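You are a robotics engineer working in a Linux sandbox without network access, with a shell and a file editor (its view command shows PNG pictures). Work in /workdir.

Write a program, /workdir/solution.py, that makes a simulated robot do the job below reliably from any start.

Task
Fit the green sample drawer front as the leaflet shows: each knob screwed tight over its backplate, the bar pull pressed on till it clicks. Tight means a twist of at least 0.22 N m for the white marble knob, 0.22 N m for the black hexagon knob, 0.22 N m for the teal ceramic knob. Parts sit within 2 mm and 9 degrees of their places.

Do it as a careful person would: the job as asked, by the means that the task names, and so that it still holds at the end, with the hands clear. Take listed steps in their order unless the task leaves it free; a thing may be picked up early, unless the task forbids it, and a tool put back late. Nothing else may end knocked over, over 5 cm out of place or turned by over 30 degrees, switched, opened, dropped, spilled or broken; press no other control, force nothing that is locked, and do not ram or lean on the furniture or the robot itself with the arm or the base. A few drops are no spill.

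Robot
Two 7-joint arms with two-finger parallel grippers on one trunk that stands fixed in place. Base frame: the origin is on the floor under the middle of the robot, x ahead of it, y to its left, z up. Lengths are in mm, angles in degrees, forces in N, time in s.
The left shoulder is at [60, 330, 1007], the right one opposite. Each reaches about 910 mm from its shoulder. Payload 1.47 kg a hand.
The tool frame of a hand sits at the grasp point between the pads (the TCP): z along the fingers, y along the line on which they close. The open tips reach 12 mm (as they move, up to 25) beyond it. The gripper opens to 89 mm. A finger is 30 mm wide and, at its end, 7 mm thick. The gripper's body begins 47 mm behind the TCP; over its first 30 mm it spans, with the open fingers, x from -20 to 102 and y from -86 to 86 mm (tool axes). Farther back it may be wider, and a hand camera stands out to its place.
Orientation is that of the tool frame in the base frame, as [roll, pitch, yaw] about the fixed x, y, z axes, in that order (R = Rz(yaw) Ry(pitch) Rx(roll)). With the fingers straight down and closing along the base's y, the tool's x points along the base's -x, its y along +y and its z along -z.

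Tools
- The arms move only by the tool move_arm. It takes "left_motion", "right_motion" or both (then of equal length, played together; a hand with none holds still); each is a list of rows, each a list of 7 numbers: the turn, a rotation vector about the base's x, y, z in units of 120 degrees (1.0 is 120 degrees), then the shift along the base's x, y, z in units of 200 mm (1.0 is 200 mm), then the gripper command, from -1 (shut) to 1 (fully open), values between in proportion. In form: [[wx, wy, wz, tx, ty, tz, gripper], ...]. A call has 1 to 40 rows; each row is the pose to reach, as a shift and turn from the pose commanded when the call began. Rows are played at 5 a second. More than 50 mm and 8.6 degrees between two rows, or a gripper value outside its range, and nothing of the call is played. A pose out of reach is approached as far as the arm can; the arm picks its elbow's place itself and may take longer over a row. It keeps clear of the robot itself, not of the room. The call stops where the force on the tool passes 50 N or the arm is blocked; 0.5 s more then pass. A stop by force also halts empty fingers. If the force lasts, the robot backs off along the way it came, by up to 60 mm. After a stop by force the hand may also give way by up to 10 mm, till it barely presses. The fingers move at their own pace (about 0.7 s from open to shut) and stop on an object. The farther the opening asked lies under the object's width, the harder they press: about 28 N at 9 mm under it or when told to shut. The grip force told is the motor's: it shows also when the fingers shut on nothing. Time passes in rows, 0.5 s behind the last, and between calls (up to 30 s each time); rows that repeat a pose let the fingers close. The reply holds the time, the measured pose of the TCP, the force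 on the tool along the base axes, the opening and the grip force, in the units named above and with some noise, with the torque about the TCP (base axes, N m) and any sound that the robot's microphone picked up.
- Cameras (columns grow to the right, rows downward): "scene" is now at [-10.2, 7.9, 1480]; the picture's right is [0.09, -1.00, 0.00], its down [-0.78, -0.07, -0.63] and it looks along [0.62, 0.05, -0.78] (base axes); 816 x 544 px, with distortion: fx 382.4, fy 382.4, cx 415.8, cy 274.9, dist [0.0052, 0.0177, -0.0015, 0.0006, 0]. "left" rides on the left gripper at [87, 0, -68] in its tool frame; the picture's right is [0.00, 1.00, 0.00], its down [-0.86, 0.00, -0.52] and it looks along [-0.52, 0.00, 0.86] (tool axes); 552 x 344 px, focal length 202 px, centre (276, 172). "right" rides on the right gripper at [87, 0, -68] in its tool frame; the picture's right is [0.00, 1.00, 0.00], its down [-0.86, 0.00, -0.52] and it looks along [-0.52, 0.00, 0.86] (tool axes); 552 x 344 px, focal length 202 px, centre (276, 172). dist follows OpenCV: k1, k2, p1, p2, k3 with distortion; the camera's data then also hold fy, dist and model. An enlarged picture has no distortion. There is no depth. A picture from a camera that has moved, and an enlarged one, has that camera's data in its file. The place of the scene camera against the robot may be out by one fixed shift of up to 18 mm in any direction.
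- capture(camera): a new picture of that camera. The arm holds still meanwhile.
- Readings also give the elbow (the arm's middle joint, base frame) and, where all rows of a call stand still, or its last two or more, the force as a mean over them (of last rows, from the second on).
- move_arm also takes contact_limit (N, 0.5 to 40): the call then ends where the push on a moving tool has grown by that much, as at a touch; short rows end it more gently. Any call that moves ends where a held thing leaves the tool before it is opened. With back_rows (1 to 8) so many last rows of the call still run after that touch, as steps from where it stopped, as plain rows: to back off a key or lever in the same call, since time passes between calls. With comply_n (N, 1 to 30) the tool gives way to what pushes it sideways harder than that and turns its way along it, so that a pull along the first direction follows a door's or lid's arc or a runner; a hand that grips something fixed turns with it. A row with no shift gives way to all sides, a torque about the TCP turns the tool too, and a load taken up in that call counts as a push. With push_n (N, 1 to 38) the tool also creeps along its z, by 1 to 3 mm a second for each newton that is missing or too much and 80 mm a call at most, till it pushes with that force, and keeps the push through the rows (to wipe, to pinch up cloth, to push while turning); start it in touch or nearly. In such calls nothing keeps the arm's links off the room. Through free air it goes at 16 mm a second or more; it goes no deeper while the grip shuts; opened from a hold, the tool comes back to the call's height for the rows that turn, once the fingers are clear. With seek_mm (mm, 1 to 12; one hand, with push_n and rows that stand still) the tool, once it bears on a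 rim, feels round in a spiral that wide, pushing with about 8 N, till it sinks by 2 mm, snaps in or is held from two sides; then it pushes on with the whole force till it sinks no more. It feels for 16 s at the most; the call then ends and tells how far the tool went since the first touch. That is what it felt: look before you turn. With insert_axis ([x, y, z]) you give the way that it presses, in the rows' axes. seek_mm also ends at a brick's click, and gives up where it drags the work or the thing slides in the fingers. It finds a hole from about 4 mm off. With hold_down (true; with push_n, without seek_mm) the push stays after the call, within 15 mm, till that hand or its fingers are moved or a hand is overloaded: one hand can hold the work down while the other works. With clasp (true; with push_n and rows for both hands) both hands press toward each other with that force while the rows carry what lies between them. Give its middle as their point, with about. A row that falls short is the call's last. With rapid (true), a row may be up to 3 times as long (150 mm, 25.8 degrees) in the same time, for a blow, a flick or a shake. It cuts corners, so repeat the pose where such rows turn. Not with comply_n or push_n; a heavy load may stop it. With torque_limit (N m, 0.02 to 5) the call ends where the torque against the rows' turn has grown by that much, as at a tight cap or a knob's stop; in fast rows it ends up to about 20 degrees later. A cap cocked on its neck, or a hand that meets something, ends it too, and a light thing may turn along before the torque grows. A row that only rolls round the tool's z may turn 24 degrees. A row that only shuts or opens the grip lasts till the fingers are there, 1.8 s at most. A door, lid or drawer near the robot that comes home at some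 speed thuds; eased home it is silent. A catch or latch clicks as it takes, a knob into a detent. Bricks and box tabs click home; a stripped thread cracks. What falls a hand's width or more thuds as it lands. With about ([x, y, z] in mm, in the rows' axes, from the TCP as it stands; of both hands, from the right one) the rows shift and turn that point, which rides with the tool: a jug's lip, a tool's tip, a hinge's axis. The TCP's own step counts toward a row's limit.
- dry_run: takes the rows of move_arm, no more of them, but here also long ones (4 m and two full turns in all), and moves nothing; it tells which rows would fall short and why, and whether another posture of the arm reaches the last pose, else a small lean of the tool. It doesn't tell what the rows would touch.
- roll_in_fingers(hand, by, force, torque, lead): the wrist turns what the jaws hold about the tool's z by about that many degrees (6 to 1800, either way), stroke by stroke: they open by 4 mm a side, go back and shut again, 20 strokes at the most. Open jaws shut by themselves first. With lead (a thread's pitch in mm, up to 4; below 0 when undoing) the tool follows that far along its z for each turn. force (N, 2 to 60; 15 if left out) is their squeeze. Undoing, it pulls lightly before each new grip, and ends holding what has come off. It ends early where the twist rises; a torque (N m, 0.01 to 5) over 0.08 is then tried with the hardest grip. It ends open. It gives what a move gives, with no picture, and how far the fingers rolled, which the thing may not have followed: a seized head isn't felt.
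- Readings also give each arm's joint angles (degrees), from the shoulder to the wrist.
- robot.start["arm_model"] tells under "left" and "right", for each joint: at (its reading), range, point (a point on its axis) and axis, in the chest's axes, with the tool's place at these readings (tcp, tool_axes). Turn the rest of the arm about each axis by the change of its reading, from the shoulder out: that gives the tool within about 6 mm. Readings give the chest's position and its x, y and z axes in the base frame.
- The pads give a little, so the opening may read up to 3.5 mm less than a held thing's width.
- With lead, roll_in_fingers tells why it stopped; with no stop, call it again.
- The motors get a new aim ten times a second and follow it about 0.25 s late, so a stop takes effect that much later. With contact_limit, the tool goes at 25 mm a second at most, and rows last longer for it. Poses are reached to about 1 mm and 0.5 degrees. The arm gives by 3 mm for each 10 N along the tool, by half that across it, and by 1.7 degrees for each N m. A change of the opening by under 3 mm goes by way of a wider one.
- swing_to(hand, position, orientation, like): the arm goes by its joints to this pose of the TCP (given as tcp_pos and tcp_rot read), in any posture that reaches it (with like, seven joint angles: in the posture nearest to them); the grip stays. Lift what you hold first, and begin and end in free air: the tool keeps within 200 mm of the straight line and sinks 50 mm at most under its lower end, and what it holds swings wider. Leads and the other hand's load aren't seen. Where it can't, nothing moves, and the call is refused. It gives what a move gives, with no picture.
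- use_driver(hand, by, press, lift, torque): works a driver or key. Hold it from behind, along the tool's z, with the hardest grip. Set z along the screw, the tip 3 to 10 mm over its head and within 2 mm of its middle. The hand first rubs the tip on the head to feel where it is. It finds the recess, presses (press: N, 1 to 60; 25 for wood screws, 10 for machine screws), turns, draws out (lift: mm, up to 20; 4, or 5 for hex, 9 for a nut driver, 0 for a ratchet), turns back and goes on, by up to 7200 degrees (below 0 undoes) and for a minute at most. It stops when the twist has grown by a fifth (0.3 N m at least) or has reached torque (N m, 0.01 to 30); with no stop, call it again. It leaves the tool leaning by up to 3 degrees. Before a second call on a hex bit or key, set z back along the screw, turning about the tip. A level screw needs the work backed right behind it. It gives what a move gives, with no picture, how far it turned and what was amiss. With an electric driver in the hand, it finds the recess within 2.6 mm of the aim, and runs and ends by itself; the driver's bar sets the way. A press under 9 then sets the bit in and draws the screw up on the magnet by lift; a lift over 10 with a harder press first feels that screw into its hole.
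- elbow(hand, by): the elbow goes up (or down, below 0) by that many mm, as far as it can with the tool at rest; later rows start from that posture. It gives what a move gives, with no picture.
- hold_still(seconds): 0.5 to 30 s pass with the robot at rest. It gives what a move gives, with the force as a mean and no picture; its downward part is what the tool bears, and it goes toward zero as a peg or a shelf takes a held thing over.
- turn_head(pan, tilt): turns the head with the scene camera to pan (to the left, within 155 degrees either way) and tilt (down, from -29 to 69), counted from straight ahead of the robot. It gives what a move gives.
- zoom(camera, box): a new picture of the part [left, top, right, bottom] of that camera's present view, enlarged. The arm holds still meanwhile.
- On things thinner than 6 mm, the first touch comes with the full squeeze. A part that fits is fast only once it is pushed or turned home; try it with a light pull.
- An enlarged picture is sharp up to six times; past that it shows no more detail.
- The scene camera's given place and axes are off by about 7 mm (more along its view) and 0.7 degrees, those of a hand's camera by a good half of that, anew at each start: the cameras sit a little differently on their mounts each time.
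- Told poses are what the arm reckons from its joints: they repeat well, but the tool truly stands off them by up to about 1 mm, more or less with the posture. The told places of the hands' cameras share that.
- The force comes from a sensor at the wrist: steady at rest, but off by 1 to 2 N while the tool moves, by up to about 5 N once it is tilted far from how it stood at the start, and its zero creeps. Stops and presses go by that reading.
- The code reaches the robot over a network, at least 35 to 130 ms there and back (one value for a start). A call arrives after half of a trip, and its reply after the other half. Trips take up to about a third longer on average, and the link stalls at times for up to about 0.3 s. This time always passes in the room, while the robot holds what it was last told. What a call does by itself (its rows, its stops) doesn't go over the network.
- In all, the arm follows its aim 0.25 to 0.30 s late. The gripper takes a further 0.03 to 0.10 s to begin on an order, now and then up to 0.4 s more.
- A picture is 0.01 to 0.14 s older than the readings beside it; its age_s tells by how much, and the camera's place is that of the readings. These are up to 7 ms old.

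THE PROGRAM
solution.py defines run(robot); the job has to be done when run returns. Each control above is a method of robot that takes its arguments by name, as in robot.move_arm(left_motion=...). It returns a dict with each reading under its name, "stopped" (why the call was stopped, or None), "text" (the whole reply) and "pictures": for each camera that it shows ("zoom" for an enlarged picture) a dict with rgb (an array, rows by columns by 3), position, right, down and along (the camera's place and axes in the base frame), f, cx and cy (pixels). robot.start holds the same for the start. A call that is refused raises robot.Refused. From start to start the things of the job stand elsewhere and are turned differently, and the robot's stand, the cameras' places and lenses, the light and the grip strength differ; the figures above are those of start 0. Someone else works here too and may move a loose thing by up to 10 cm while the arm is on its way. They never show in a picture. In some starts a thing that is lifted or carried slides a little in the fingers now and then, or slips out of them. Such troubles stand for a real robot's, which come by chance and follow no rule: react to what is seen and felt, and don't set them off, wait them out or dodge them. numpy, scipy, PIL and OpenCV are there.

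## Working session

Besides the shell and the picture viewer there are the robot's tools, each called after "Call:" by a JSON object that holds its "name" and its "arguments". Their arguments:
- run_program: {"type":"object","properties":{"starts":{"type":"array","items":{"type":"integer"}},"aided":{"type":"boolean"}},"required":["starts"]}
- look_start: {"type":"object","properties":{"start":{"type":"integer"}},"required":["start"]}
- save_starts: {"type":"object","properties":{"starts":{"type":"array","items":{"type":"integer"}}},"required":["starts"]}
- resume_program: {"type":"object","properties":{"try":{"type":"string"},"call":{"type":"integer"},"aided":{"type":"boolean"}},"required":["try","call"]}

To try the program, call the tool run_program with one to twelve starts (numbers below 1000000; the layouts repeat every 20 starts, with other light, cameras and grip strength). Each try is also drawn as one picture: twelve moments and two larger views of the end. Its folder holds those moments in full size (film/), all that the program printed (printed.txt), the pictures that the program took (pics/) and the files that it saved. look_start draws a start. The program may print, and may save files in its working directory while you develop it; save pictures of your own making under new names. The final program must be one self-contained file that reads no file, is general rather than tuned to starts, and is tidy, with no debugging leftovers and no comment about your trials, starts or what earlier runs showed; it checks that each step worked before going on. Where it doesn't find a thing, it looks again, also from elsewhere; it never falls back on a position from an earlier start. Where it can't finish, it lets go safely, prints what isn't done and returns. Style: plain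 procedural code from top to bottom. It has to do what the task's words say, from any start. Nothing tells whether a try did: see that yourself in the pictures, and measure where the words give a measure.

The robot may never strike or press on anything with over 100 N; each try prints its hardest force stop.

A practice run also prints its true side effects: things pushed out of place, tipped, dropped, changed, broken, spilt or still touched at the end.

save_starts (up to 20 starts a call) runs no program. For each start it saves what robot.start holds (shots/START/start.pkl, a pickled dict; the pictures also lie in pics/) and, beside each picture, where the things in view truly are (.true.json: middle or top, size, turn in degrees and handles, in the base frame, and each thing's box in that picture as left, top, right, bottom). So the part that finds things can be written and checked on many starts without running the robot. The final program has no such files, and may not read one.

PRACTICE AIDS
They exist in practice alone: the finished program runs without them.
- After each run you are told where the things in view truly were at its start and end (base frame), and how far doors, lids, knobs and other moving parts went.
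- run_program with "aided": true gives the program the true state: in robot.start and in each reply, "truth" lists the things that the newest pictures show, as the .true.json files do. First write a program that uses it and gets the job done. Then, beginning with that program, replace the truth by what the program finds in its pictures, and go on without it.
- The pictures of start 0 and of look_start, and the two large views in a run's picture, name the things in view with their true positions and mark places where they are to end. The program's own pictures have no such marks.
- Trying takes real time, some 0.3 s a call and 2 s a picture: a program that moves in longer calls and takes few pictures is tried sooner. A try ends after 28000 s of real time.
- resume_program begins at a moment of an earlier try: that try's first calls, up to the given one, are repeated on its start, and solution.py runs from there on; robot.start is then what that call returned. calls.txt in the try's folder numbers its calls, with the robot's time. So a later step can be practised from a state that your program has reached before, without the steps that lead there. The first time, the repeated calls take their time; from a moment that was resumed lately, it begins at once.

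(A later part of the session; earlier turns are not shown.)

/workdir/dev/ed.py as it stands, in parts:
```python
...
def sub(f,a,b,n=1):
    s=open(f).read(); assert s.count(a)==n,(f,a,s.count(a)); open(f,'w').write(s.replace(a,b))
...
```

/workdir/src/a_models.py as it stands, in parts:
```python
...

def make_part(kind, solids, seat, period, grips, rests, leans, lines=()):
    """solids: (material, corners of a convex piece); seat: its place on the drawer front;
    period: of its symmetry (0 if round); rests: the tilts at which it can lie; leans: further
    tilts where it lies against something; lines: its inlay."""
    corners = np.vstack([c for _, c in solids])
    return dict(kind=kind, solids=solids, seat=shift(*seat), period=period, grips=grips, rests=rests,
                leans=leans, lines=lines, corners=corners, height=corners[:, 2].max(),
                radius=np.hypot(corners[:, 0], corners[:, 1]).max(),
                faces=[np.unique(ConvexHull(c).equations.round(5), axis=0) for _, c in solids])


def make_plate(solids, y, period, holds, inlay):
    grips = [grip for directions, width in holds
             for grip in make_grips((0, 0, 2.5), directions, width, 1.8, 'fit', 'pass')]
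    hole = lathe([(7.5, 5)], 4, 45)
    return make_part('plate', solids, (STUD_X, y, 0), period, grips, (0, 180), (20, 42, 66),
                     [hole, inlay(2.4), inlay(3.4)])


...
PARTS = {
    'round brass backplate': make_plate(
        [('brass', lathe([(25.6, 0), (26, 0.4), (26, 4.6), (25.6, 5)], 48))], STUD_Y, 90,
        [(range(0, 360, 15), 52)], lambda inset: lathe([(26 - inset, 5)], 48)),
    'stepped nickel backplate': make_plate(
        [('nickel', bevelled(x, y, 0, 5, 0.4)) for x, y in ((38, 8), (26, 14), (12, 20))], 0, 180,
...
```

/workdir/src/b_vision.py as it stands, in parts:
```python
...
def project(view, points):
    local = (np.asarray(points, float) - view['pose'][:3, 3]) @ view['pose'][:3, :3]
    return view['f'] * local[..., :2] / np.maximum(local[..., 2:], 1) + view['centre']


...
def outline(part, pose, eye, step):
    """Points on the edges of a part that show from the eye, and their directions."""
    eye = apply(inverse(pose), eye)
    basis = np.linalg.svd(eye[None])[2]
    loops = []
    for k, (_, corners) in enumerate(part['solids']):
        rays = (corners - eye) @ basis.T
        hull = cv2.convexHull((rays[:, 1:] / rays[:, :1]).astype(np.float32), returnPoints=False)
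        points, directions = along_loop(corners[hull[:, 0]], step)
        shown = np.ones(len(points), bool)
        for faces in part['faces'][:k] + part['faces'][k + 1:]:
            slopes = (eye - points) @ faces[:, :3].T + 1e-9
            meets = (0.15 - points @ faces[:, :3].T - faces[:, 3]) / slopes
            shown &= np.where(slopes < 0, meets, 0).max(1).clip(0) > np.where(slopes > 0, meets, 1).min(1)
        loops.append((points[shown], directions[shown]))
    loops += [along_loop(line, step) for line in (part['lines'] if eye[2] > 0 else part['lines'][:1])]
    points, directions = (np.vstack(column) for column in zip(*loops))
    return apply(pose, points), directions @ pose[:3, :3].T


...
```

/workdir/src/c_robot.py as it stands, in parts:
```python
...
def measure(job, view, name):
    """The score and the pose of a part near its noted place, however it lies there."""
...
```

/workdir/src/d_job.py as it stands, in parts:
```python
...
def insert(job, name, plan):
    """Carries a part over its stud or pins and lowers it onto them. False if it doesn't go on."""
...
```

```bash
cd /workdir; cat src/d_job.py
```

```text
# ---------------------------------------------------------------- planning a hold

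def seat_of(job, hand, name):
    return job['front'][hand] @ PARTS[name]['seat']


def make_hold(grip, hand, lean=0, share=1, slide=0):
    """A grip taken by one hand, with that hand's pose in the part's frame. The hand may lean, reach
    only a share of the depth and stand off the middle."""
    tool = grip['frame'] @ turn(y=lean) @ shift(slide, 0, tip_length(grip['width']) - share * grip['depth'])
    cost = (wrap(lean, 180) / 35) ** 2 + 5 * (1 - share) + abs(slide) / 4 + 3 * (grip['width'] > 60)
    return dict(grip, hand=hand, lean=lean, tool=tool, cost=cost + 3 * ('fit' not in grip['uses']),
                shape=hand_shape(grip['width'], open_width(grip['width'])))


def possible_holds(name, pose):
    """All holds on a part as it lies that an arm could take, the easiest first."""
    found = []
    for grip, lean in itertools.product(PARTS[name]['grips'], range(-180, 180, 5)):
        if (pose @ grip['frame'] @ turn(y=lean))[2, 2] > 0.7:
            for hand, share, slide in itertools.product(SIDES, (1, 0.55, 0.2), (0, -6, 6, -12, 12)):
                hold = make_hold(grip, hand, lean, share, slide)
                found.append(dict(hold, cost=hold['cost'] + strain(hand, shift(z=30) @ pose @ hold['tool'])))
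    return sorted((hold for hold in found if hold['cost'] < np.inf), key=lambda hold: hold['cost'])


def hold_is_clear(name, pose, hold, heights):
    """Whether the open fingers come down round a part without meeting it or anything else."""
    if clearance(heights, pose @ hold['tool'], hold['shape']) < -0.3:
        return False
    fingers = apply(hold['tool'], hand_shape(*[open_width(hold['width'])] * 2))
    return all((fingers @ faces[:, :3].T + faces[:, 3]).max(1).min() > 1 for faces in PARTS[name]['faces'])


def seat_places(job, name, hold, heights):
    """The hand's poses that put a part, held in this way, into its seat, with their costs."""
    part, hand, places = PARTS[name], hold['hand'], []
    seat = seat_of(job, hand, name) @ turn(z=THREAD_EXTRA_TURN * (part['kind'] == 'knob'))
    for yaw in range(0, 360, part['period'] or 30):
        place = seat @ turn(z=yaw) @ hold['tool']
        if clearance(heights, place, hold['shape']) > -2:
            cost = max(strain(hand, shift(*offset, 15) @ place) for offset in ((0, 0), (seat - place)[:2, 3]))
            places.append((cost + abs(wrap(yaw_of(place) - yaw_of(job['poses'][name] @ hold['tool']))) / 90, place))
    return places


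def free_spots(job, name, heights):
    """Level spots where a part can be put down for a new hold, with their costs."""
    part, front = PARTS[name], job['front']['scene']
    fitters = [hand for hand in SIDES if strain(hand, seat_of(job, hand, name) @ shift(z=55)) < np.inf]
    spots = []
    for x, y in itertools.product((-25, -45, -145), range(-140, 141, 20)):
        spot = front @ shift(x, y, 0 if abs(x) < FRONT[0] else -FRONT_HEIGHT)
        footprint = apply(spot, filled((-30, 30), (-part['radius'] - 12, part['radius'] + 12), (0, 0), 5))
        cost = min([strain(hand, spot @ shift(z=90)) for hand in fitters], default=np.inf)
        if cost < np.inf and abs(height_at(heights, footprint) - spot[2, 3]).max() < 1:
            distance = np.linalg.norm((spot - front @ part['seat'])[:2, 3])
            spots.append((cost + distance / 200 + 2 * (abs(x) > FRONT[0]), spot))
    return sorted(spots, key=lambda spot: spot[0])


def spare_places(job, name, hold, heights, spots):
    """The hand's poses that put a part upright on one of the free spots, with their costs."""
    places = []
    for (cost, spot), yaw in itertools.product(spots, (0, -40, 40, -90, 90)):
        pose = shift(*spot[:3, 3]) @ turn(z=yaw - yaw_of(hold['frame']))
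        place = pose @ hold['tool']
        cost += strain(hold['hand'], shift(z=30) @ place)
        if cost < np.inf and clearance(heights, place, hold['shape']) > -1 and steadiness(heights, name, pose) == 1:
            places.append((cost + 10 * setbacks_near(job, place), place))
    return places


def second_holds(name, hold):
    """The holds that the other hand can take on a part beside this one."""
    first = cKDTree(apply(hold['tool'], hold['shape']))
    seconds = [make_hold(grip, other_hand(hold['hand']), share=share)
               for grip in PARTS[name]['grips'] for share in (1, 0.55) if 'fit' in grip['uses']]
    return [second for second in seconds if
            (first.query(apply(second['tool'], second['shape']))[0] > 7 + second['shape'][:, 2].clip(0) / 6).all()]


def strain_at_meeting(hand, pose):
    """How awkward a pose is where the hands meet: the wrist belongs on its own side or on top, the
    camera on top or away from the robot."""
    wrist, camera = pose[:3, 2] @ (0, 0.75 * SIDES[hand], 0.6), pose[:3, 0] @ (0.7, 0, 0.7)
    return 12 * (1 - wrist) - camera if wrist > 0.45 and camera > 0.4 else np.inf


def meeting_places(job, name, hold, heights):
    """The hand's poses in the air in which the other hand can take a part over, with their costs."""
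    seconds, hand, places = second_holds(name, hold), hold['hand'], []
    for height, lean, spin in itertools.product((105, 130, 160), (85, 65), (0, 45, 90)):
        place = shift(MEETING_X, 0, job['table'] + height) @ turn(z=-90 * SIDES[hand])
        place = place @ turn(y=-lean) @ turn(z=spin * SIDES[hand])
        cost = strain_at_meeting(hand, place) + height / 30 + 3 * setbacks_near(job, place)
        if clearance(heights, place, hold['shape']) > 20:
            places.append((cost + best_second(seconds, place @ inverse(hold['tool']), heights, 20)[0], place))
    return places


def best_second(seconds, pose, heights, margin):
    """The cost of the easiest of these holds on a part in the air, and that hold."""
    costs = [hold['cost'] + strain_at_meeting(hold['hand'], pose @ hold['tool']) for hold in seconds]
    return cheapest((cost, hold) for cost, hold in zip(costs, seconds)
                    if cost < np.inf and clearance(heights, pose @ hold['tool'], hold['shape']) > margin)


def suits(hold, goal):
    """Whether a hold is of any use for taking a part to this goal."""
    if goal == 'seat':
        return 'fit' in hold['uses'] and hold['lean'] == 0
    if goal == 'spot':
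        return -71 < hold['lean'] < 37 and apply(hold['tool'], hold['shape'])[:, 2].min() > -1
    return 'pass' in hold['uses'] and abs(hold['lean']) > 37


def make_plan(job, name):
    """Chooses a hold and the goal to which it takes the part: its seat if that can be done, else a
    free spot, else, for a toppled part, the other hand. None if nothing can be done."""
    pose, roomy, tight = job['poses'][name], relief(job, 7, name), relief(job, 2, name)
    holds_by_cost, spots = possible_holds(name, pose), free_spots(job, name, tight)
    goals = dict(seat=seat_places, spot=functools.partial(spare_places, spots=spots), hand=meeting_places)
    for goal, heights in itertools.product(goals, (roomy, tight)):
        usable = (hold for hold in holds_by_cost if suits(hold, goal) and hold_is_clear(name, pose, hold, heights)
                  and not setbacks_near(job, pose @ hold['tool']))
        plans = (dict(hold, goal=goal, place=place, cost=hold['cost'] + cost)
                 for hold in itertools.islice(usable, 300)
                 for cost, place in sorted(goals[goal](job, name, hold, tight), key=lambda place: place[0])[:2]
                 if cost < np.inf)
        for plan in sorted(itertools.islice(plans, 8), key=lambda plan: plan['cost']):
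            stations = [shift(z=z) @ pose @ plan['tool'] for z in (35, 0, 35)]
            stations += [shift(z=z) @ plan['place'] for z in (20, 0) if goal != 'hand']
            use_hand(job, plan['hand'])
            if can_follow(job, plan['hand'], stations):
                return plan
    return None


# ---------------------------------------------------------------- taking and putting down

def drag_clear(job, name):
    """Drags a part that offers no hold toward open ground, with the shut fingertips on top of it."""
    part, pose = PARTS[name], job['poses'][name]
    heights, crowding = relief(job, 2, name), relief(job, 25, name)
    points, centre = apply(pose, part_shape(name)), middle(part, pose)
    top = shift(*centre[:2], points[np.hypot(*(points - centre)[:, :2].T) < 15, 2].max())
    drags = []
    for direction in range(0, 360, 15):
        steps = [turn(z=direction) @ shift(length) @ turn(z=-direction) for length in (0, 15, 30, 45, 60)]
        climb = -min(0, *(clearance(heights, step @ pose, part_shape(name)) for step in steps[1:]))
        ground = np.minimum(height_at(crowding, apply(steps[-1], points)) - points[:, 2].min(), 30).clip(0).mean()
        before, after = (abs(apply(inverse(job['front']['scene']) @ step, centre)[:2]) for step in steps[::4])
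        if (after > np.maximum(before, WORK_AREA)).any():
            continue
        for hand, yaw, lean in itertools.product(SIDES, range(-90, 91, 30), (0, -20, -40)):
            start = top @ turn(z=yaw) @ turn(y=lean) @ shift(z=tip_length(0))
            cost = climb + ground / 3 + (strain(hand, start) + strain(hand, steps[-1] @ start)) / 4
            if cost < np.inf and all(clearance(heights, step @ start, hand_shape(0, 0)) > -1 for step in steps):
                drags.append((cost + 5 * setbacks_near(job, steps[-1] @ start), (hand, start, steps[-1])))
    if not drags:
        raise Unfinished(f'the {name} lies where no hand can get at it')
    hand, start, step = cheapest(drags)[1]
    use_hand(job, hand)
    set_fingers(job, hand, 0)
    travel(job, hand, shift(z=apply(pose, part['corners'])[:, 2].max() - top[2, 3] + 8) @ start)
    if move(job, hand, shift(z=-12) @ start, 2, contact_limit=3):
        move(job, hand, step @ hand_pose(job, hand), 3, push_n=5)
    rise(job, hand, LOOK_HEIGHT)
    job['setbacks'].append(step @ start)


def close_on(job, name, hold, pose):
    """Moves the open fingers round a part and shuts them. False if they meet something on the way
    or close on nothing."""
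    hand, target = hold['hand'], pose @ hold['tool']
    move(job, hand, target, 4, contact_limit=5)
    if np.linalg.norm((hand_pose(job, hand) - target)[:3, 3]) > 2.5:
        return False
    set_fingers(job, hand, 0)
    if abs(job['readings'][hand + '_opening'] - hold['width'] + 1) > 4:
        set_fingers(job, hand, open_width(hold['width']))
        return False
    held = inverse(hand_pose(job, hand)) @ pose
    job['held'][hand] = name, shift(y=inverse(hold['tool'])[1, 3] - held[1, 3]) @ held
    return True


def take(job, name, plan):
    """Comes down on a part that lies on the table and takes hold of it. False if that fails."""
    hand, pose = plan['hand'], job['poses'][name]
    target, seen_from = pose @ plan['tool'], hand_pose(job, hand)
    above = apply(pose, PARTS[name]['corners'])[:, 2].max() + 6 - apply(target, plan['shape'])[:, 2].min()
    set_fingers(job, hand, open_width(plan['width']))
    if travel(job, hand, shift(z=above) @ target) and close_on(job, name, plan, pose):
        job['misleading'][name] = []
        return True
    rise(job, hand, LOOK_HEIGHT)
    job['setbacks'] += [target, seen_from]
    return False


def let_go(job, hand):
    """Opens the fingers, notes where the part then is and lifts the hand clear of it."""
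    name, held = job['held'].pop(hand)
    job['poses'][name] = hand_pose(job, hand) @ held
    set_fingers(job, hand, open_width(max(job['readings'][hand + '_opening'], 14)))
    rise(job, hand, LOOK_HEIGHT)


def set_down(job, hand):
    """Lowers a part where the hand happens to be until it touches, and lets go of it."""
    if holds(job, hand):
        pose = hand_pose(job, hand)
        move(job, hand, shift(z=job['table'] - pose[2, 3]) @ pose, 3, contact_limit=3)
    let_go(job, hand)


def put_down(job, name, hold, place):
    """Carries a part until the hand has this pose, and sets it down gently. False if it is lost on
    the way or the hand doesn't get there."""
    hand, pose = hold['hand'], place @ inverse(hold['tool'])
    if not (holds(job, hand) and travel(job, hand, shift(z=12) @ place)):
        job['setbacks'] += [place] * holds(job, hand)
        set_down(job, hand)
        return False
    look_in_hand(job, hand)
    held = job['held'][hand][1]
    if abs(hold['lean']) < 55:
        place = pose @ inverse(held)
    sunk = apply(pose, part_shape(name))[:, 2].min() - apply(place @ held, part_shape(name))[:, 2].min()
    move(job, hand, shift(z=sunk + 5) @ place, 10)
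    move(job, hand, shift(z=sunk - 2.5) @ place, 1.2, contact_limit=3)
    kept = holds(job, hand)
    let_go(job, hand)
    return kept


def put_aside(job, name, hold):
    """Puts a part that is in the hand down on a free spot. False if it doesn't get there."""
    heights = relief(job, 2, name)
    _, place = cheapest(spare_places(job, name, hold, heights, free_spots(job, name, heights)))
    if place is None:
        set_down(job, hold['hand'])
        return False
    return put_down(job, name, hold, place)


def righted(hand, pose):
    """The pose with the fingers down, on its own side, from which a hand tips into one at the meeting."""
    tip = turn(x=np.degrees(np.arctan2(pose[1, 2], pose[2, 2])))
    return shift(pose[0, 3], 280 * SIDES[hand], pose[2, 3]) @ tip @ shift(*-pose[:3, 3]) @ pose


def tip_into(job, hand, pose):
    return travel(job, hand, righted(hand, pose)) and travel(job, hand, pose)


def tip_back(job, hand):
    if tilt_of(hand_pose(job, hand)) > 45:
        travel(job, hand, righted(hand, hand_pose(job, hand)))


def take_over(job, name, hold):
    """Has the other hand take hold of a part that is held out to it. Returns its hold, or None."""
    giver, taker = hold['hand'], other_hand(hold['hand'])
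    look_in_hand(job, giver)
    pose = hand_pose(job, giver) @ job['held'][giver][1]
    _, second = best_second(second_holds(name, hold), pose, relief(job, 2, name), 5)
    if second:
        set_fingers(job, taker, open_width(second['width']))
        if tip_into(job, taker, pose @ second['tool'] @ shift(z=STAND_OFF)) and close_on(job, name, second, pose):
            return second
    return None


def hand_over(job, name, plan):
    """Passes a toppled part to the other hand, which puts it down upright. If that hand gets no
    hold, the part goes back to where it lay. Returns whether it is known where the part is."""
    second = tip_into(job, plan['hand'], plan['place']) and take_over(job, name, plan)
    keeper = (second or plan)['hand']
    empty = other_hand(keeper)
    if job['held'].pop(empty, None):
        set_fingers(job, empty, open_width(plan['width']))
    move(job, empty, hand_pose(job, empty) @ shift(z=STAND_OFF), 10)
    tip_back(job, empty)
    park(job, empty)
    tip_back(job, keeper)
    if second:
        return put_aside(job, name, second)
    job['setbacks'] += [plan['place']] * holds(job, keeper)
    return put_down(job, name, plan, job['poses'][name] @ plan['tool'])


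# ---------------------------------------------------------------- fitting

def foot_height(job, hand):
    """How high the foot of the held part is over the drawer front."""
    return (inverse(job['front'][hand]) @ hand_pose(job, hand) @ job['held'][hand][1])[2, 3]


def line_up(job, hand, pose):
    """Brings the held part to a pose, as closely as the arm can."""
    target = pose @ inverse(job['held'][hand][1])
    for _ in range(2):
        move(job, hand, target, 10)
        if np.linalg.norm((hand_pose(job, hand) - target)[:2, 3]) < 0.6:
            break


def insert(job, name, plan):
    """Carries a part over its stud or pins and lowers it onto them. False if it doesn't go on."""
    hand, kind = plan['hand'], PARTS[name]['kind']
    on_face = plan['place'] @ inverse(plan['tool']) @ shift(z=-PARTS[name]['seat'][2, 3])
    on_front = inverse(job['front'][hand]) @ on_face
    top = PIN_HEIGHT if kind == 'bar' else STUD_HEIGHT
    bottom = {'plate': 0, 'knob': PARTS[name]['seat'][2, 3] + THREAD_LENGTH, 'bar': 1}[kind]
    if not travel(job, hand, on_face @ shift(z=STUD_HEIGHT + 7) @ inverse(job['held'][hand][1])):
        return False
    if kind == 'knob' and plate_has_moved(job, hand, name):
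        return False
    for attempt in range(3):
        follow_front(job, hand)
        look_in_hand(job, hand)
        line_up(job, hand, job['front'][hand] @ on_front @ shift(z=top + 3))
        move(job, hand, shift(z=bottom - 3 - foot_height(job, hand)) @ hand_pose(job, hand), 1.5, contact_limit=6)
        if holds(job, hand):
            stand(job, hand, 5, push_n=5)
        if attempt and holds(job, hand) and foot_height(job, hand) > bottom + 2:
            stand(job, hand, 5, push_n=8, seek_mm=4)
        if not holds(job, hand):
            return False
        if foot_height(job, hand) < bottom + 2:
            return True
        rise(job, hand, top + 10 - foot_height(job, hand))
    return False


def in_seat(job, hand, name):
    """Whether a part sits in its place, as the hand's camera sees it; None if it can't be made out."""
    part, seat = PARTS[name], seat_of(job, hand, name)
    view = zoom_view(job, hand, middle(part, seat), part['radius'] + 15)
    starts = [seat @ turn(z=yaw) for yaw in range(0, part['period'] or 1, 15)] + [job['poses'][name]]
    play = (2, 2, 3, 1, 1, 15) if part['kind'] == 'knob' else (3, 3, 4, 8, 8, 8)
    score, pose = best_of(refine(view, part, start, play) for start in starts)
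    if score < CLEAR:
        return None
    job['poses'][name] = pose
    gap, tilt, yaw = offsets(part, pose, seat)
    down = abs(gap[2]) < (2.2 if part['kind'] == 'plate' else 3.5) and tilt < 5
    return bool(down and np.hypot(*gap[:2]) < 3.5 and (abs(yaw) < 7 or part['kind'] == 'knob'))


def confirm_seat(job, hand, name):
    """Looks whether a part that was let go sits in its place; if not, also from two other sides."""
    set_fingers(job, hand, FULL_OPENING)
    over = hand_pose(job, hand)
    for yaw in (0, 35, -35):
        if yaw:
            travel(job, hand, over @ turn(z=yaw) @ shift(-15, 0, 10))
        follow_front(job, hand)
        if in_seat(job, hand, name):
            return True
    return False


def plate_has_moved(job, hand, knob):
    """Looks at the backplate under a knob that is about to go on, and notes if it needs fitting anew."""
    plate = next(name for name, part in PARTS.items()
                 if part['kind'] == 'plate' and part['seat'][1, 3] == PARTS[knob]['seat'][1, 3])
    if in_seat(job, hand, plate) is False:
        job['fitted'].remove(plate)
    return plate not in job['fitted']


def screw_tight(job, name, plan):
    """Turns a knob that sits on its stud until the twist reaches the tightening torque. The thread
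    is started before the fingers first open."""
    hand = plan['hand']
    job['poses'][name] = hand_pose(job, hand) @ job['held'].pop(hand)[1]
    axis = shift(*job['poses'][name][:3, 3])
    stroke = [axis @ turn(z=-angle) @ inverse(axis) @ hand_pose(job, hand) for angle in range(6, 61, 6)]
    call(job, 'move_arm', **rows_for(job, hand, stroke), torque_limit=0.15)
    set_fingers(job, hand, plan['width'] + 12)
    follow_front(job, hand)
    seat = seat_of(job, hand, name)
    pad_height = make_hold(plan, hand)['tool'][2, 3]
    for turned in range(0, int(360 * (THREAD_LENGTH / THREAD_LEAD + 4)), 840):
        left_to_go = max(THREAD_LENGTH - THREAD_LEAD * turned / 360, 0)
        yaw = yaw_of(hand_pose(job, hand))
        move(job, hand, shift(*apply(seat, (0, 0, left_to_go + pad_height))) @ turn(z=yaw), 5, contact_limit=8)
        stopped = call(job, 'roll_in_fingers', hand=hand, by=840, lead=THREAD_LEAD, torque=TIGHTENING_TORQUE)['stopped']
        if stopped:
            break
    set_fingers(job, hand, open_width(plan['width']))
    rise(job, hand, LOOK_HEIGHT)
    return 'rose to the torque' in str(stopped)


def press_home(job, name, plan):
    """Presses the bar pull on until it clicks, and tries it with a light pull. If it isn't fast
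    then, it is pressed harder with the fingertips, and has to be tried again."""
    hand, start = plan['hand'], hand_pose(job, plan['hand'])
    stand(job, hand, 8, push_n=15)
    fast = move(job, hand, shift(z=15) @ hand_pose(job, hand), 0.7, contact_limit=5) and holds(job, hand)
    if not fast:
        move(job, hand, shift(z=-2) @ start, 1.5, contact_limit=6)
    let_go(job, hand)
    if not fast:
        top = plan['place'] @ inverse(plan['tool']) @ shift(z=PARTS[name]['height'] + tip_length(0))
        top[:3, :3] = plan['place'][:3, :3]
        set_fingers(job, hand, 0)
        move(job, hand, shift(z=PIN_HEIGHT + 5) @ top, 15, contact_limit=5)
        move(job, hand, shift(z=-3) @ top, 1.5, contact_limit=5)
        if hand_pose(job, hand)[2, 3] < top[2, 3] + PIN_HEIGHT - 3:
            stand(job, hand, 8, push_n=28)
        rise(job, hand, LOOK_HEIGHT)
    return bool(fast)


def fasten(job, name, plan):
    """Makes a part that is on its stud or pins fast, lets go of it and checks its seat."""
    kind = PARTS[name]['kind']
    if kind == 'plate':
        let_go(job, plan['hand'])
    fast = kind == 'plate' or (screw_tight if kind == 'knob' else press_home)(job, name, plan)
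    return confirm_seat(job, plan['hand'], name) and fast


def advance(job, name):
    """Takes a part one step on: into its place, or onto a free spot where it needs another hold or
    the other hand. Returns whether it is still known where the part is."""
    part, hands = PARTS[name], list(SIDES)
    for _ in range(2):
        hand = look_at(job, hands, name)
        plan = hand and make_plan(job, name)
        if plan is None or plan['hand'] == hand:
            break
        hands = [plan['hand']]
    if hand and plan is None:
        drag_clear(job, name)
    if plan is None or not take(job, name, plan):
        return False
    if plan['goal'] == 'hand':
        return hand_over(job, name, plan)
    if plan['goal'] == 'spot':
        return put_down(job, name, plan, plan['place'])
    is_on = part['kind'] != 'plate' and alike(part, job['poses'][name], seat_of(job, hand, name), 8, 181)
    if not (is_on or insert(job, name, plan)):
        return put_aside(job, name, plan)
    if fasten(job, name, plan):
        job['fitted'].append(name)
        job['setbacks'].clear()
        print('Fitted:', name)
    return True


def free_hands(job):
    for hand in list(job['held']):
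        set_down(job, hand)
    for hand in SIDES:
        park(job, hand)


def fit_parts(job):
    """Fits the parts in the leaflet's order. One that is lost or was moved is looked for again."""
    tries, known = dict.fromkeys(PARTS, 0), True
    while still_to_fit(job):
        name = still_to_fit(job)[0]
        tries[name] += 1
        if tries[name] > MOST_TRIES:
            raise Unfinished(f'the {name} would not go into its place')
        if not known or name not in job['poses']:
            locate(job, name)
        try:
            known = advance(job, name)
        except job['robot'].Refused:
            job['setbacks'] += [hand_pose(job, hand) for hand in SIDES]
            known = False
            free_hands(job)


def run(robot):
    job = dict(robot=robot, readings=dict(robot.start), opening=dict.fromkeys(SIDES, FULL_OPENING),
               cameras={}, front={}, table=None, leaflet=None, rack=None, poses={}, held={}, fitted=[],
               postures={}, setbacks=[], misleading={name: [] for name in PARTS})
    try:
        for hand in SIDES:
            swing_home(job, hand)
        view = find_front(job)
        for hand in SIDES:
            calibrate_hand(job, hand)
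        calibrate_head(job, view, job['front']['right'])
        survey(job)
        fit_parts(job)
    except (Unfinished, robot.Refused) as trouble:
        print('Stopped:', trouble)
        print('Not done:', ', '.join(still_to_fit(job)))
    if job['table'] is not None:
        free_hands(job)
```

```bash
cd /workdir; cat dev/trace.py; echo ------; cat dev/xlib.py; echo -----; cat dev/x3.py; echo ----; cat dev/t16.py; echo ----; cat dev/ed.py dev/common.py
```

```text
# ======== development tracing (not part of the final program)
import time as _time, pickle as _pickle, os as _os
np.set_printoptions(precision=1, suppress=True, linewidth=200)
_T = {}
_OFF = {'round brass backplate': 90, 'stepped nickel backplate': 90, 'copper octagon backplate': 90, 'black hexagon knob': 30, 'bar pull': 90}
_D = open('detail.txt', 'w')
def _say(s, quiet=False):
    if not quiet: print(s, flush=True)
    _D.write(s + '\n'); _D.flush()
def _true(name, pose):
    t = _T.get('brass bar pull' if name == 'bar pull' else name)
    if t is None or pose is None: return ''
    p = PARTS[name]
    return 'err %s tilt %.1f/%s yaw %.1f' % (middle(p, pose) - [*t['centre'][:2], sum(t['foot_top_z']) / 2], tilt_of(pose), t['tilt'], wrap(yaw_of(pose) - t['yaw'] - _OFF.get(name, 0), p['period']) if p['period'] else 0)
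def _wrap(fn, show):
    f = globals()[fn]
    def g(*a, **k):
        t0 = _time.process_time(); r = f(*a, **k)
        s = show(r, *a, **k)
        if s is not None: _say('[%4.0f %4.1f] %s %s' % (_J['job']['readings']['time'], _time.process_time() - t0, fn, s))
        return r
    globals()[fn] = g
_J = {}
_call = call
def call(job, control, **a):
    _J['job'] = job
    try: r = _call(job, control, **a)
    except job['robot'].Refused as e: _say('   REFUSED %s %s' % (control, e)); raise
    if r.get('truth') and control in ('zoom', 'capture'):
        for t in r['truth']: _T[t['name']] = t
    h = a.get('hand') or ('left' if 'left_motion' in a else 'right' if 'right_motion' in a else None)
    if h: _say('      . %.1f %s %s E%s J%s %s pos %s rot %s F %s open %s %s %s' % (r['time'], control[:4], h[0], np.array(r[h + '_elbow']).round().astype(int), np.array(r[h + '_joint angles']).round().astype(int), {k: len(v) if 'motion' in k else v for k, v in a.items() if k != 'hand'}, r[h + '_tcp_pos'], r[h + '_tcp_rot'], r[h + '_force'], r[h + '_opening'], (r['stopped'] or '')[:130], (r.get('heard') or '') + (' SHORT ' + str(r[h + '_joint angles']) if 'short' in r['text'] else '')), True)
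    if control == 'roll_in_fingers': _say('   roll %s %s %s %s' % (r.get('fingers rolled'), r['stopped'], r[h + '_tcp_pos'], r.get('heard')))
    elif r.get('heard') or (r['stopped'] and 'contact_limit' not in a) or 'push_n' in a: _say('   ! %s %s %s %s' % (control, (r['stopped'] or '')[:130], r.get('heard'), {k: v for k, v in a.items() if 'motion' not in k}))
    return r
_SC = []
_refine = refine
def refine(*a, **k):
    r = _refine(*a, **k); _SC.append(round(float(r[0]), 2)); return r
def _sc():
    s = max(_SC, default=0); _SC.clear(); return s
def _pl(p):
    if p is None: return 'NONE'
    return '%s goal=%s lean %d w %s cost %.1f place %s yaw %.0f tilt %.0f' % (p['hand'], p['goal'], p['lean'], p['width'], p['cost'], p['place'][:3, 3], yaw_of(p['place']), tilt_of(p['place']))
_wrap('calibrate_hand', lambda r, j, h: '%s %s yaw %.2f mount %s' % (h, j['front'][h][:3, 3], yaw_of(j['front'][h]), j['cameras'][h]['mount'][:3, 3]))
_wrap('survey', lambda r, j: str(_sc()) + ' lf %s rack %s ' % (None if j['leaflet'] is None else '%s %.0f' % (j['leaflet'][:2, 3].round(), yaw_of(j['leaflet'])), j['rack'] is not None) + ' | '.join('%s %s t%.0f' % (n[:3], p[:3, 3].round().astype(int), tilt_of(p)) for n, p in j['poses'].items() if n not in j['fitted']))
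_wrap('sweep', lambda r, j, name: '%s %s' % (name, j['poses'].get(name, np.zeros((4, 4)))[:3, 3]))
_wrap('look_at', lambda r, j, h, n: '%s %s %.2f %s %s' % (n[:6], r, _sc(), j['poses'][n][:3, 3], _true(n, j['poses'][n])))
_wrap('make_plan', lambda r, j, n: _pl(r))
_wrap('drag_clear', lambda r, j, n: '')
_wrap('take', lambda r, j, n, p: None if r else 'False')
def _board():
    return next((t for n, t in _T.items() if 'drawer front' in n), None)
_fit_border = fit_border
def fit_border(views, a, play, *rest):
    r = _fit_border(views, a, play, *rest)
    if play[0] == 0.4:
        t = _board(); b = r[0] if r else a
        _say('   follow %s %.2f%s err %s' % ((b - a)[:2, 3], yaw_of(b) - yaw_of(a), ' NOFIT' * (r is None), t and '%s %.2f' % (b[:2, 3] - t['centre'][:2], wrap(yaw_of(b) - t['yaw'], 90))))
    return r
def _held(j, h):
    n, H = j['held'][h]; return '%s %s' % (H[:3, 3], _true(n, hand_pose(j, h) @ H))
_wrap('look_in_hand', lambda r, j, h: '%s %.2f %s' % (r, _sc(), _held(j, h)))
_wrap('hand_over', lambda r, j, n, p: str(r))
_wrap('set_down', lambda r, j, h: h)
_wrap('swing_home', lambda r, j, h: h if j['table'] else None)
_wrap('close_on', lambda r, j, n, h, p: '%s %s w %s open %s miss %s' % (r, h['hand'], h['width'], j['readings'][h['hand'] + '_opening'], (hand_pose(j, h['hand']) - p @ h['tool'])[:3, 3]))
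_wrap('put_down', lambda r, j, n, h, p: '%s %s' % (r, j['poses'][n][:3, 3]))
_wrap('insert', lambda r, j, n, p: '%s foot %.1f open %s' % (r, foot_height(j, p['hand']), j['readings'][p['hand'] + '_opening']))
_wrap('in_seat', lambda r, j, h, n: '%s %s %.2f off %s tilt %.1f yaw %.1f; %s' % (n[:6], r, _sc(), *offsets(PARTS[n], j['poses'][n], seat_of(j, h, n)), _true(n, j['poses'][n])))
_wrap('press_home', lambda r, j, n, p: str(r))
_wrap('travel', lambda r, j, h, t: None if r else 'FAILED %s at %s for %s open %s' % (h, hand_pose(j, h)[:3, 3], t[:3, 3], j['readings'][h + '_opening']))
_wrap('can_follow', lambda r, j, h, s: None if r else _say('refused %s %s yaw %.0f tilt %.0f -> %s yaw %.0f tilt %.0f' % (h, s[1][:3, 3], yaw_of(s[1]), tilt_of(s[1]), s[-1][:3, 3], yaw_of(s[-1]), tilt_of(s[-1])), True))
_advance = advance
def advance(job, name):
    slim = {k: v for k, v in job.items() if k not in ('robot', 'readings', 'cameras')}
    slim['cameras'] = {c: dict(v, image=np.zeros(v['image'].shape[:2] + (0,)), covered=None) for c, v in job['cameras'].items()}
    _pickle.dump(slim, open('job_%07.1f.pkl' % job['readings']['time'], 'wb'))
    return _advance(job, name)
def _restore(robot):
    """the job as it was saved at the moment from which a try is resumed"""
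    import glob
    f = max(f for f in glob.glob('/workdir/runs/%s/job_*.pkl' % _RESUME) if float(f[-11:-4]) <= robot.start['time'] + 0.3)
    job = dict(_pickle.load(open(f, 'rb')), robot=robot, readings=dict(robot.start)); _J['job'] = job
    job['readings'].update(robot.start)
    if 'postures' not in job:
        job['postures'] = {}
        for h in SIDES: swing_home(job, h)
    return job
_run = run
def run(robot):
    _run(robot); print(' ' * 2500 + '\nEND', _J['job']['fitted'].__len__(), _J['job']['readings']['time'])
------

def _flip(job, name, x, y):
    """puts a part upside down on the table"""
    global suits, second_holds, put_aside
    keep = suits, second_holds, put_aside
    suits = lambda hold, goal: goal == 'hand' and hold['lean'] == 0 and 'fit' in hold['uses'] and hold['tool'][2, 3] > PARTS[name]['grips'][0]['frame'][2, 3] + tip_length(hold['width']) - 0.6 * hold['depth']
    def second_holds(name, hold):
        first = cKDTree(apply(hold['tool'], hold['shape']))
        seconds = [make_hold(g, other_hand(hold['hand']), 180, s) for g in PARTS[name]['grips'] for s in (1, 0.55) if 'pass' in g['uses']]
        return [s for s in seconds if (first.query(apply(s['tool'], s['shape']))[0] > 6).all()]
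    def put_aside(job, name, hold):
        pose = resting(PARTS[name], turn(z=20) @ inverse(hold['tool']), x, y, job['table'])
        return put_down(job, name, hold, pose @ hold['tool'])
    advance(job, name)
    suits, second_holds, put_aside = keep
def _erect(job, name, n=4):
    known = False
    for k in range(n):
        if not known: locate(job, name)
        known = advance(job, name)
        if known and tilt_of(job['poses'][name]) < 10: break
-----

_RESUME = '015_start19'
def run(robot):
    job = _restore(robot); job['setbacks'] = []
    for name, x, y in (('round brass backplate', 430, 200), ('teal ceramic knob', 420, -60), ('stepped nickel backplate', 420, 80), ('bar pull', 430, -200)):
        _say('=== flip ' + name); _flip(job, name, x, y)
        _say('=== erect ' + name); _erect(job, name)
    free_hands(job)
    print(' ' * 2500)
----
import sys; sys.path.insert(0,'/workdir/dev')
from common import *
g=build('a_models','b_vision','c_robot','d_job'); globals().update(g)
np.set_printoptions(precision=1,suppress=True,linewidth=200)
n='stepped nickel backplate'
def find(run,t0,cam):
    """the first hand zoom after the job file"""
import re
for run,jobf,truth in (('020_start19','job_00519',(419.8,80.1)),('020_start19','job_00556',(362.4,125.9)),('020_start19','job_00597',(340,119)),('020_start19','job_00624',(339.9,119.1)),('018_start4','job_00356',(548.1,322.3))):
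    fs=sorted(glob.glob('/workdir/runs/%s/job_*.pkl'%run)); t=float(jobf[4:])
    f=min(fs,key=lambda f:abs(float(f[-11:-4])-t)); job=pickle.load(open(f,'rb'))
    lines=open('/workdir/runs/%s/detail.txt'%run).read().split('\n')
    k=next(i for i,l in enumerate(lines) if 'look_at' in l and float(l[1:5])>t)
    l=[x for x in lines[:k] if x.startswith('      .')][-1]
    cam='left' if ' l E' in l else 'right'
    pos=eval(re.search(r'pos (\[.*?\])',l).group(1)); rot=eval(re.search(r'rot (\[.*?\])',l).group(1))
    P=hand_pose(dict(readings={cam+'_tcp_pos':pos,cam+'_tcp_rot':rot}),cam); eye=(P@job['cameras'][cam]['pose'])[:3,3]
    js=min(glob.glob('/workdir/runs/%s/pics/*_zoom.json'%run),key=lambda j:np.linalg.norm(json.load(open(j))['position']-eye))
    num=int(js.split('/')[-1].split('_')[0]); v=load_view(g,run,num,job,cam)
    s,p=measure(job,v,n); print(run,num,cam,'%.2f'%s,middle(PARTS[n],p)-(*truth,742.5),'%.1f'%tilt_of(p))
----
A,B,C,D=['/workdir/src/%s.py'%n for n in ('a_models','b_vision','c_robot','d_job')]
def sub(f,a,b,n=1):
    s=open(f).read(); assert s.count(a)==n,(f,a,s.count(a)); open(f,'w').write(s.replace(a,b))
def func(f,name,new):
    """replace a top-level function (new may be empty or hold several)"""
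    import re
    s=open(f).read(); m=re.search(r'^def %s\(.*?(?=^\S(?<!\))|\Z)'%name,s.replace('\ndef %s('%name,'\ndef %s('%name),re.S|re.M)
    i=s.index('\ndef %s('%name)+1
    m=re.search(r'\n\n\n(?=\S)',s[i:]); j=i+m.end() if m else len(s)
    new=new.strip('\n'); open(f,'w').write(s[:i]+(new+('\n\n\n' if m else '\n') if new else '')+s[j:])
import pickle,sys,time,glob,json
def build(*names):
    g={}
    for n in names: exec(compile(open('/workdir/src/'+n+'.py').read(),n,'exec'),g)
    return g
def logs(starts=(3,6,8,11,13,16,17,19)):
    for s in starts: yield s,pickle.load(open(f'/workdir/runs/007_start{s}/log.pkl','rb'))
def true_pose(g,name,t):
    """upright parts only"""
    off={'round brass backplate':90,'stepped nickel backplate':90,'copper octagon backplate':90,'black hexagon knob':30,'bar pull':90}.get(name,0)
    return g['shift'](t['centre'][0],t['centre'][1],t['foot_top_z'][0])@g['turn'](z=t['yaw']+off)
def tname(n): return 'brass bar pull' if n=='bar pull' else n
def load_view(g,run,n,job,cam):
    import numpy as np, cv2
    f=glob.glob('/workdir/runs/%s/pics/%03d_*.png'%(run,n))[0]
    d=json.load(open(f[:-3]+'json')); d['rgb']=cv2.imread(f)[...,::-1]
    for a,b in (('f','focal'),('f','fx')):
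        if a not in d and b in d: d[a]=d[b]
    return g['make_view'](d,job['cameras'][cam]['white'],job['cameras'][cam]['mount'])
```

```bash
cd /workdir; cat > dev/t17.py <<'EOF'
import sys; sys.path.insert(0,'/workdir/dev')
src=open('/workdir/dev/t16.py').read()
src=src.replace("    s,p=measure(job,v,n); print(","    s,p=measure(job,v,n); draw(v,p); print(")
pre='''
TILES=[]
def draw(v,p):
    im=(v['image'].clip(0,1.6)/1.6*255).astype('uint8')[...,::-1].copy()
    pts,_=outline(PARTS[n],p,v['pose'][:3,3],2.0)
    for q in project(v,pts): cv2.circle(im,tuple(int(a) for a in q),1,(0,0,255),-1)
    TILES.append(im)
'''
src=src.replace("import re\n","import re\n"+pre,1)
src+='''
TILES+= [TILES[0]*0]*(6-len(TILES))
cv2.imwrite('/tmp/t17.png',np.vstack([np.hstack(TILES[:3]),np.hstack(TILES[3:6])]))
'''
exec(src)
EOF
python3 dev/t17.py
```

```text
020_start19 349 left 0.51 [-0.5 -0.1 -2.7] 177.9
020_start19 368 right 0.43 [2.4 0.8 2.7] 171.6
020_start19 390 left 0.43 [-0.9  0.   0. ] 179.7
020_start19 403 left 0.50 [ 1.   1.1 -0.4] 179.6
018_start4 235 left 0.52 [-1.8  1.7 -0.8] 179.3
```

View /tmp/t17.png

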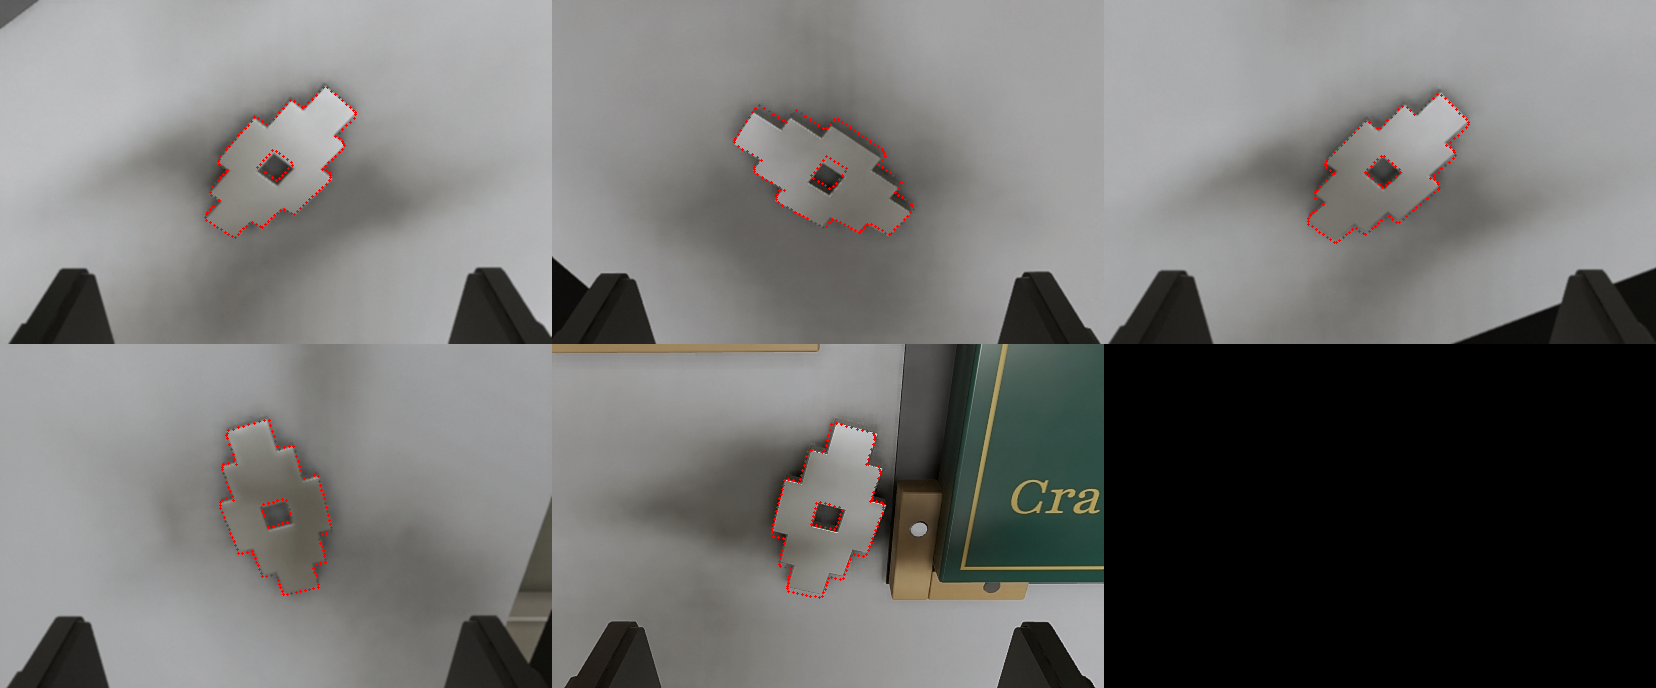

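```bash
cd /workdir; cp -r src /tmp/src_021; cat > /tmp/e.py <<'EOF'
import sys; sys.path.insert(0,'/workdir/dev')
from ed import *
sub(A,'''def make_part(kind, solids, seat, period, grips, rests, leans, lines=()):''','''def make_part(kind, solids, seat, period, grips, rests, leans, lines=((), ())):''')
sub(A,'''    tilts where it lies against something; lines: its inlay."""''','''    tilts where it lies against something; lines: those that show on its top and on its underside."""''')
sub(A,'''                     [hole, inlay(2.4), inlay(3.4)])''','''                     ([hole, inlay(2.4), inlay(3.4)], [line * (1, 1, 0) for line in (hole, inlay(0.2))]))''')
sub(B,'''for line in (part['lines'] if eye[2] > 0 else part['lines'][:1])]''','''for line in part['lines'][int(eye[2] < 0)]]''')
EOF
python3 /tmp/e.py; python3 dev/t17.py
```

```text
020_start19 349 left 0.68 [ 2.1 -1.3  1.1] 178.9
020_start19 368 right 0.71 [ 0.   0.  -0.5] 179.3
020_start19 390 left 0.69 [ 1.6 -1.1  1. ] 179.1
020_start19 403 left 0.71 [ 1.2 -0.6 -0.5] 179.4
018_start4 235 left 0.73 [ 0.2  1.2 -1.1] 179.5
```

View /tmp/t17.png

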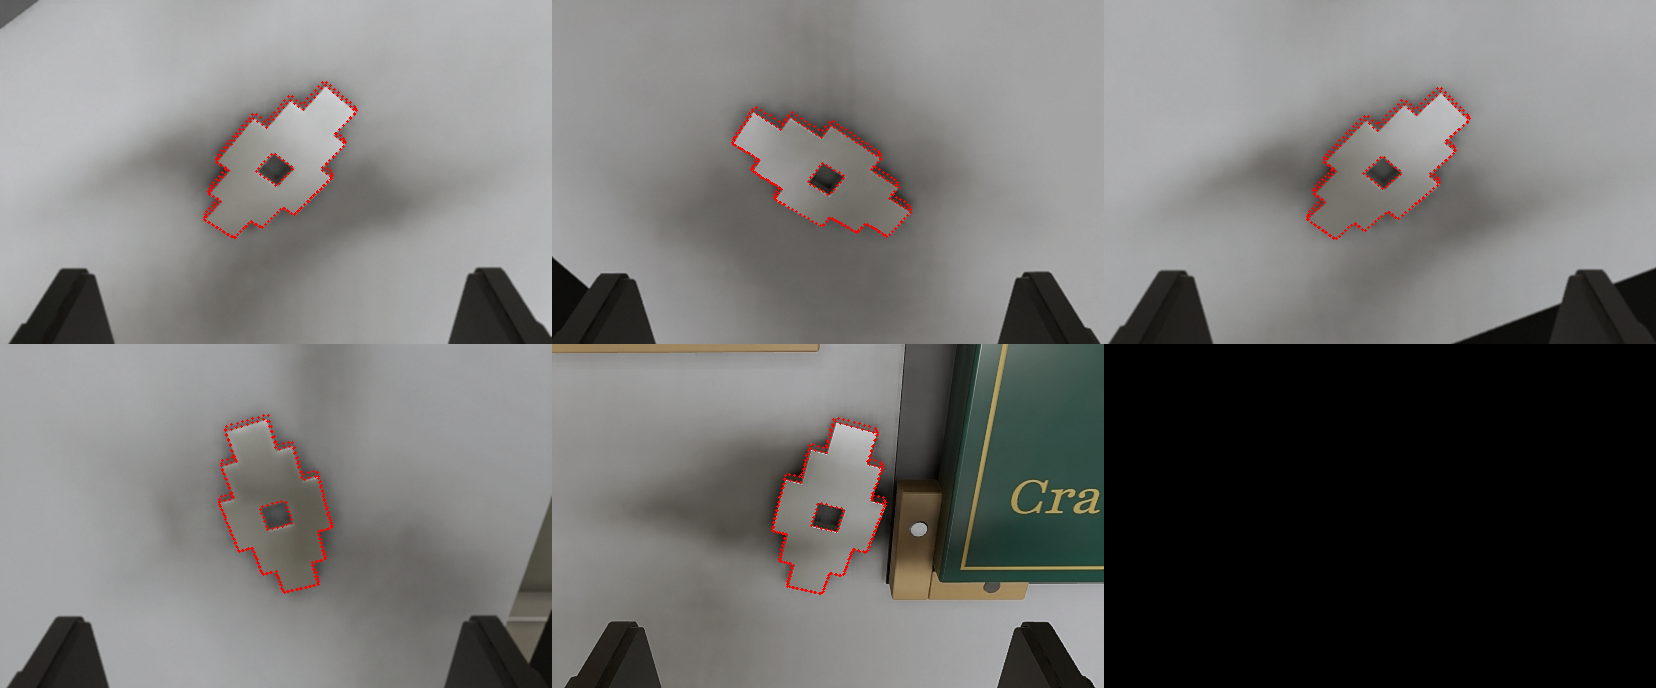

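```bash
cd /workdir; ls runs | tail -40; grep -m3 -B2 look_at runs/015_start4/detail.txt | cut -c1-220; ls runs/015_start4 | head -30; cat runs/015_start4/pics/040_*.json | head -40
```

```text
007_start16
007_start17
007_start19
007_start3
007_start6
007_start8
008_start1
009_start1
010_start1
011_start0
011_start3
012_start1
012_start11
012_start12
012_start14
012_start16
012_start17
012_start18
012_start2
012_start4
012_start5
012_start7
012_start9
013_start16
014_start4
015_start10
015_start11
015_start13
015_start15
015_start17
015_start19
015_start2
015_start4
015_start6
015_start8
016_start4
017_start4
018_start4
019_start8
020_start19
      . 132.2 move l {'left_motion': 11} pos [658.8, 353.5, 841.1] rot [-179.8, 0.0, 0.0] F [0.4, -0.4, 1.1] open 88.8  
      . 133.0 move l {'left_motion': 1} pos [657.5, 354.3, 838.4] rot [179.6, -0.1, -0.1] F [-0.4, -0.3, 0.2] open 88.8  
[ 133  0.4] look_at round  left 0.97 [659.4 354.6 754.1] err [-0.6  1.6 -0.9] tilt 0.0/0 yaw 0.6
--
      . 180.0 move l {'left_motion': 5} pos [646.7, 215.9, 848.4] rot [179.9, 0.0, 0.1] F [0.1, -0.2, 0.2] open 88.8  
      . 180.8 move l {'left_motion': 1} pos [647.0, 215.9, 848.7] rot [179.9, 0.0, 0.2] F [0.0, -0.3, 0.1] open 88.8  
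[ 181  0.3] look_at round  left 0.96 [646.4 215.3 763. ] err [-0.6  1.3 -1. ] tilt 0.0/0 yaw -0.1
--
      . 229.4 move l {'left_motion': 7} pos [662.9, 495.0, 843.2] rot [180.0, -0.1, 30.3] F [-0.1, -0.4, 0.2] open 88.8  
      . 230.3 move l {'left_motion': 1} pos [661.6, 496.6, 843.2] rot [-180.0, 0.0, 29.7] F [-0.1, -0.2, 0.0] open 88.8  
[ 230  0.8] look_at steppe left 0.90 [662.8 496.5 754. ] err [-1.2  1.5 -1. ] tilt 0.3/0 yaw 0.5
calls.txt
detail.txt
film
film.png
job_00113.5.pkl
job_00178.0.pkl
job_00226.3.pkl
job_00251.7.pkl
job_00304.7.pkl
job_00354.4.pkl
job_00402.3.pkl
job_00441.7.pkl
job_00482.6.pkl
job_00512.9.pkl
job_00557.6.pkl
job_00601.1.pkl
job_00645.6.pkl
job_00689.0.pkl
job_00735.2.pkl
job_00779.8.pkl
job_00824.5.pkl
job_00874.4.pkl
job_00902.9.pkl
job_00929.8.pkl
job_00974.7.pkl
pics
printed.txt
solution.pycat: 'runs/015_start4/pics/040_*.json': No such file or directory
```

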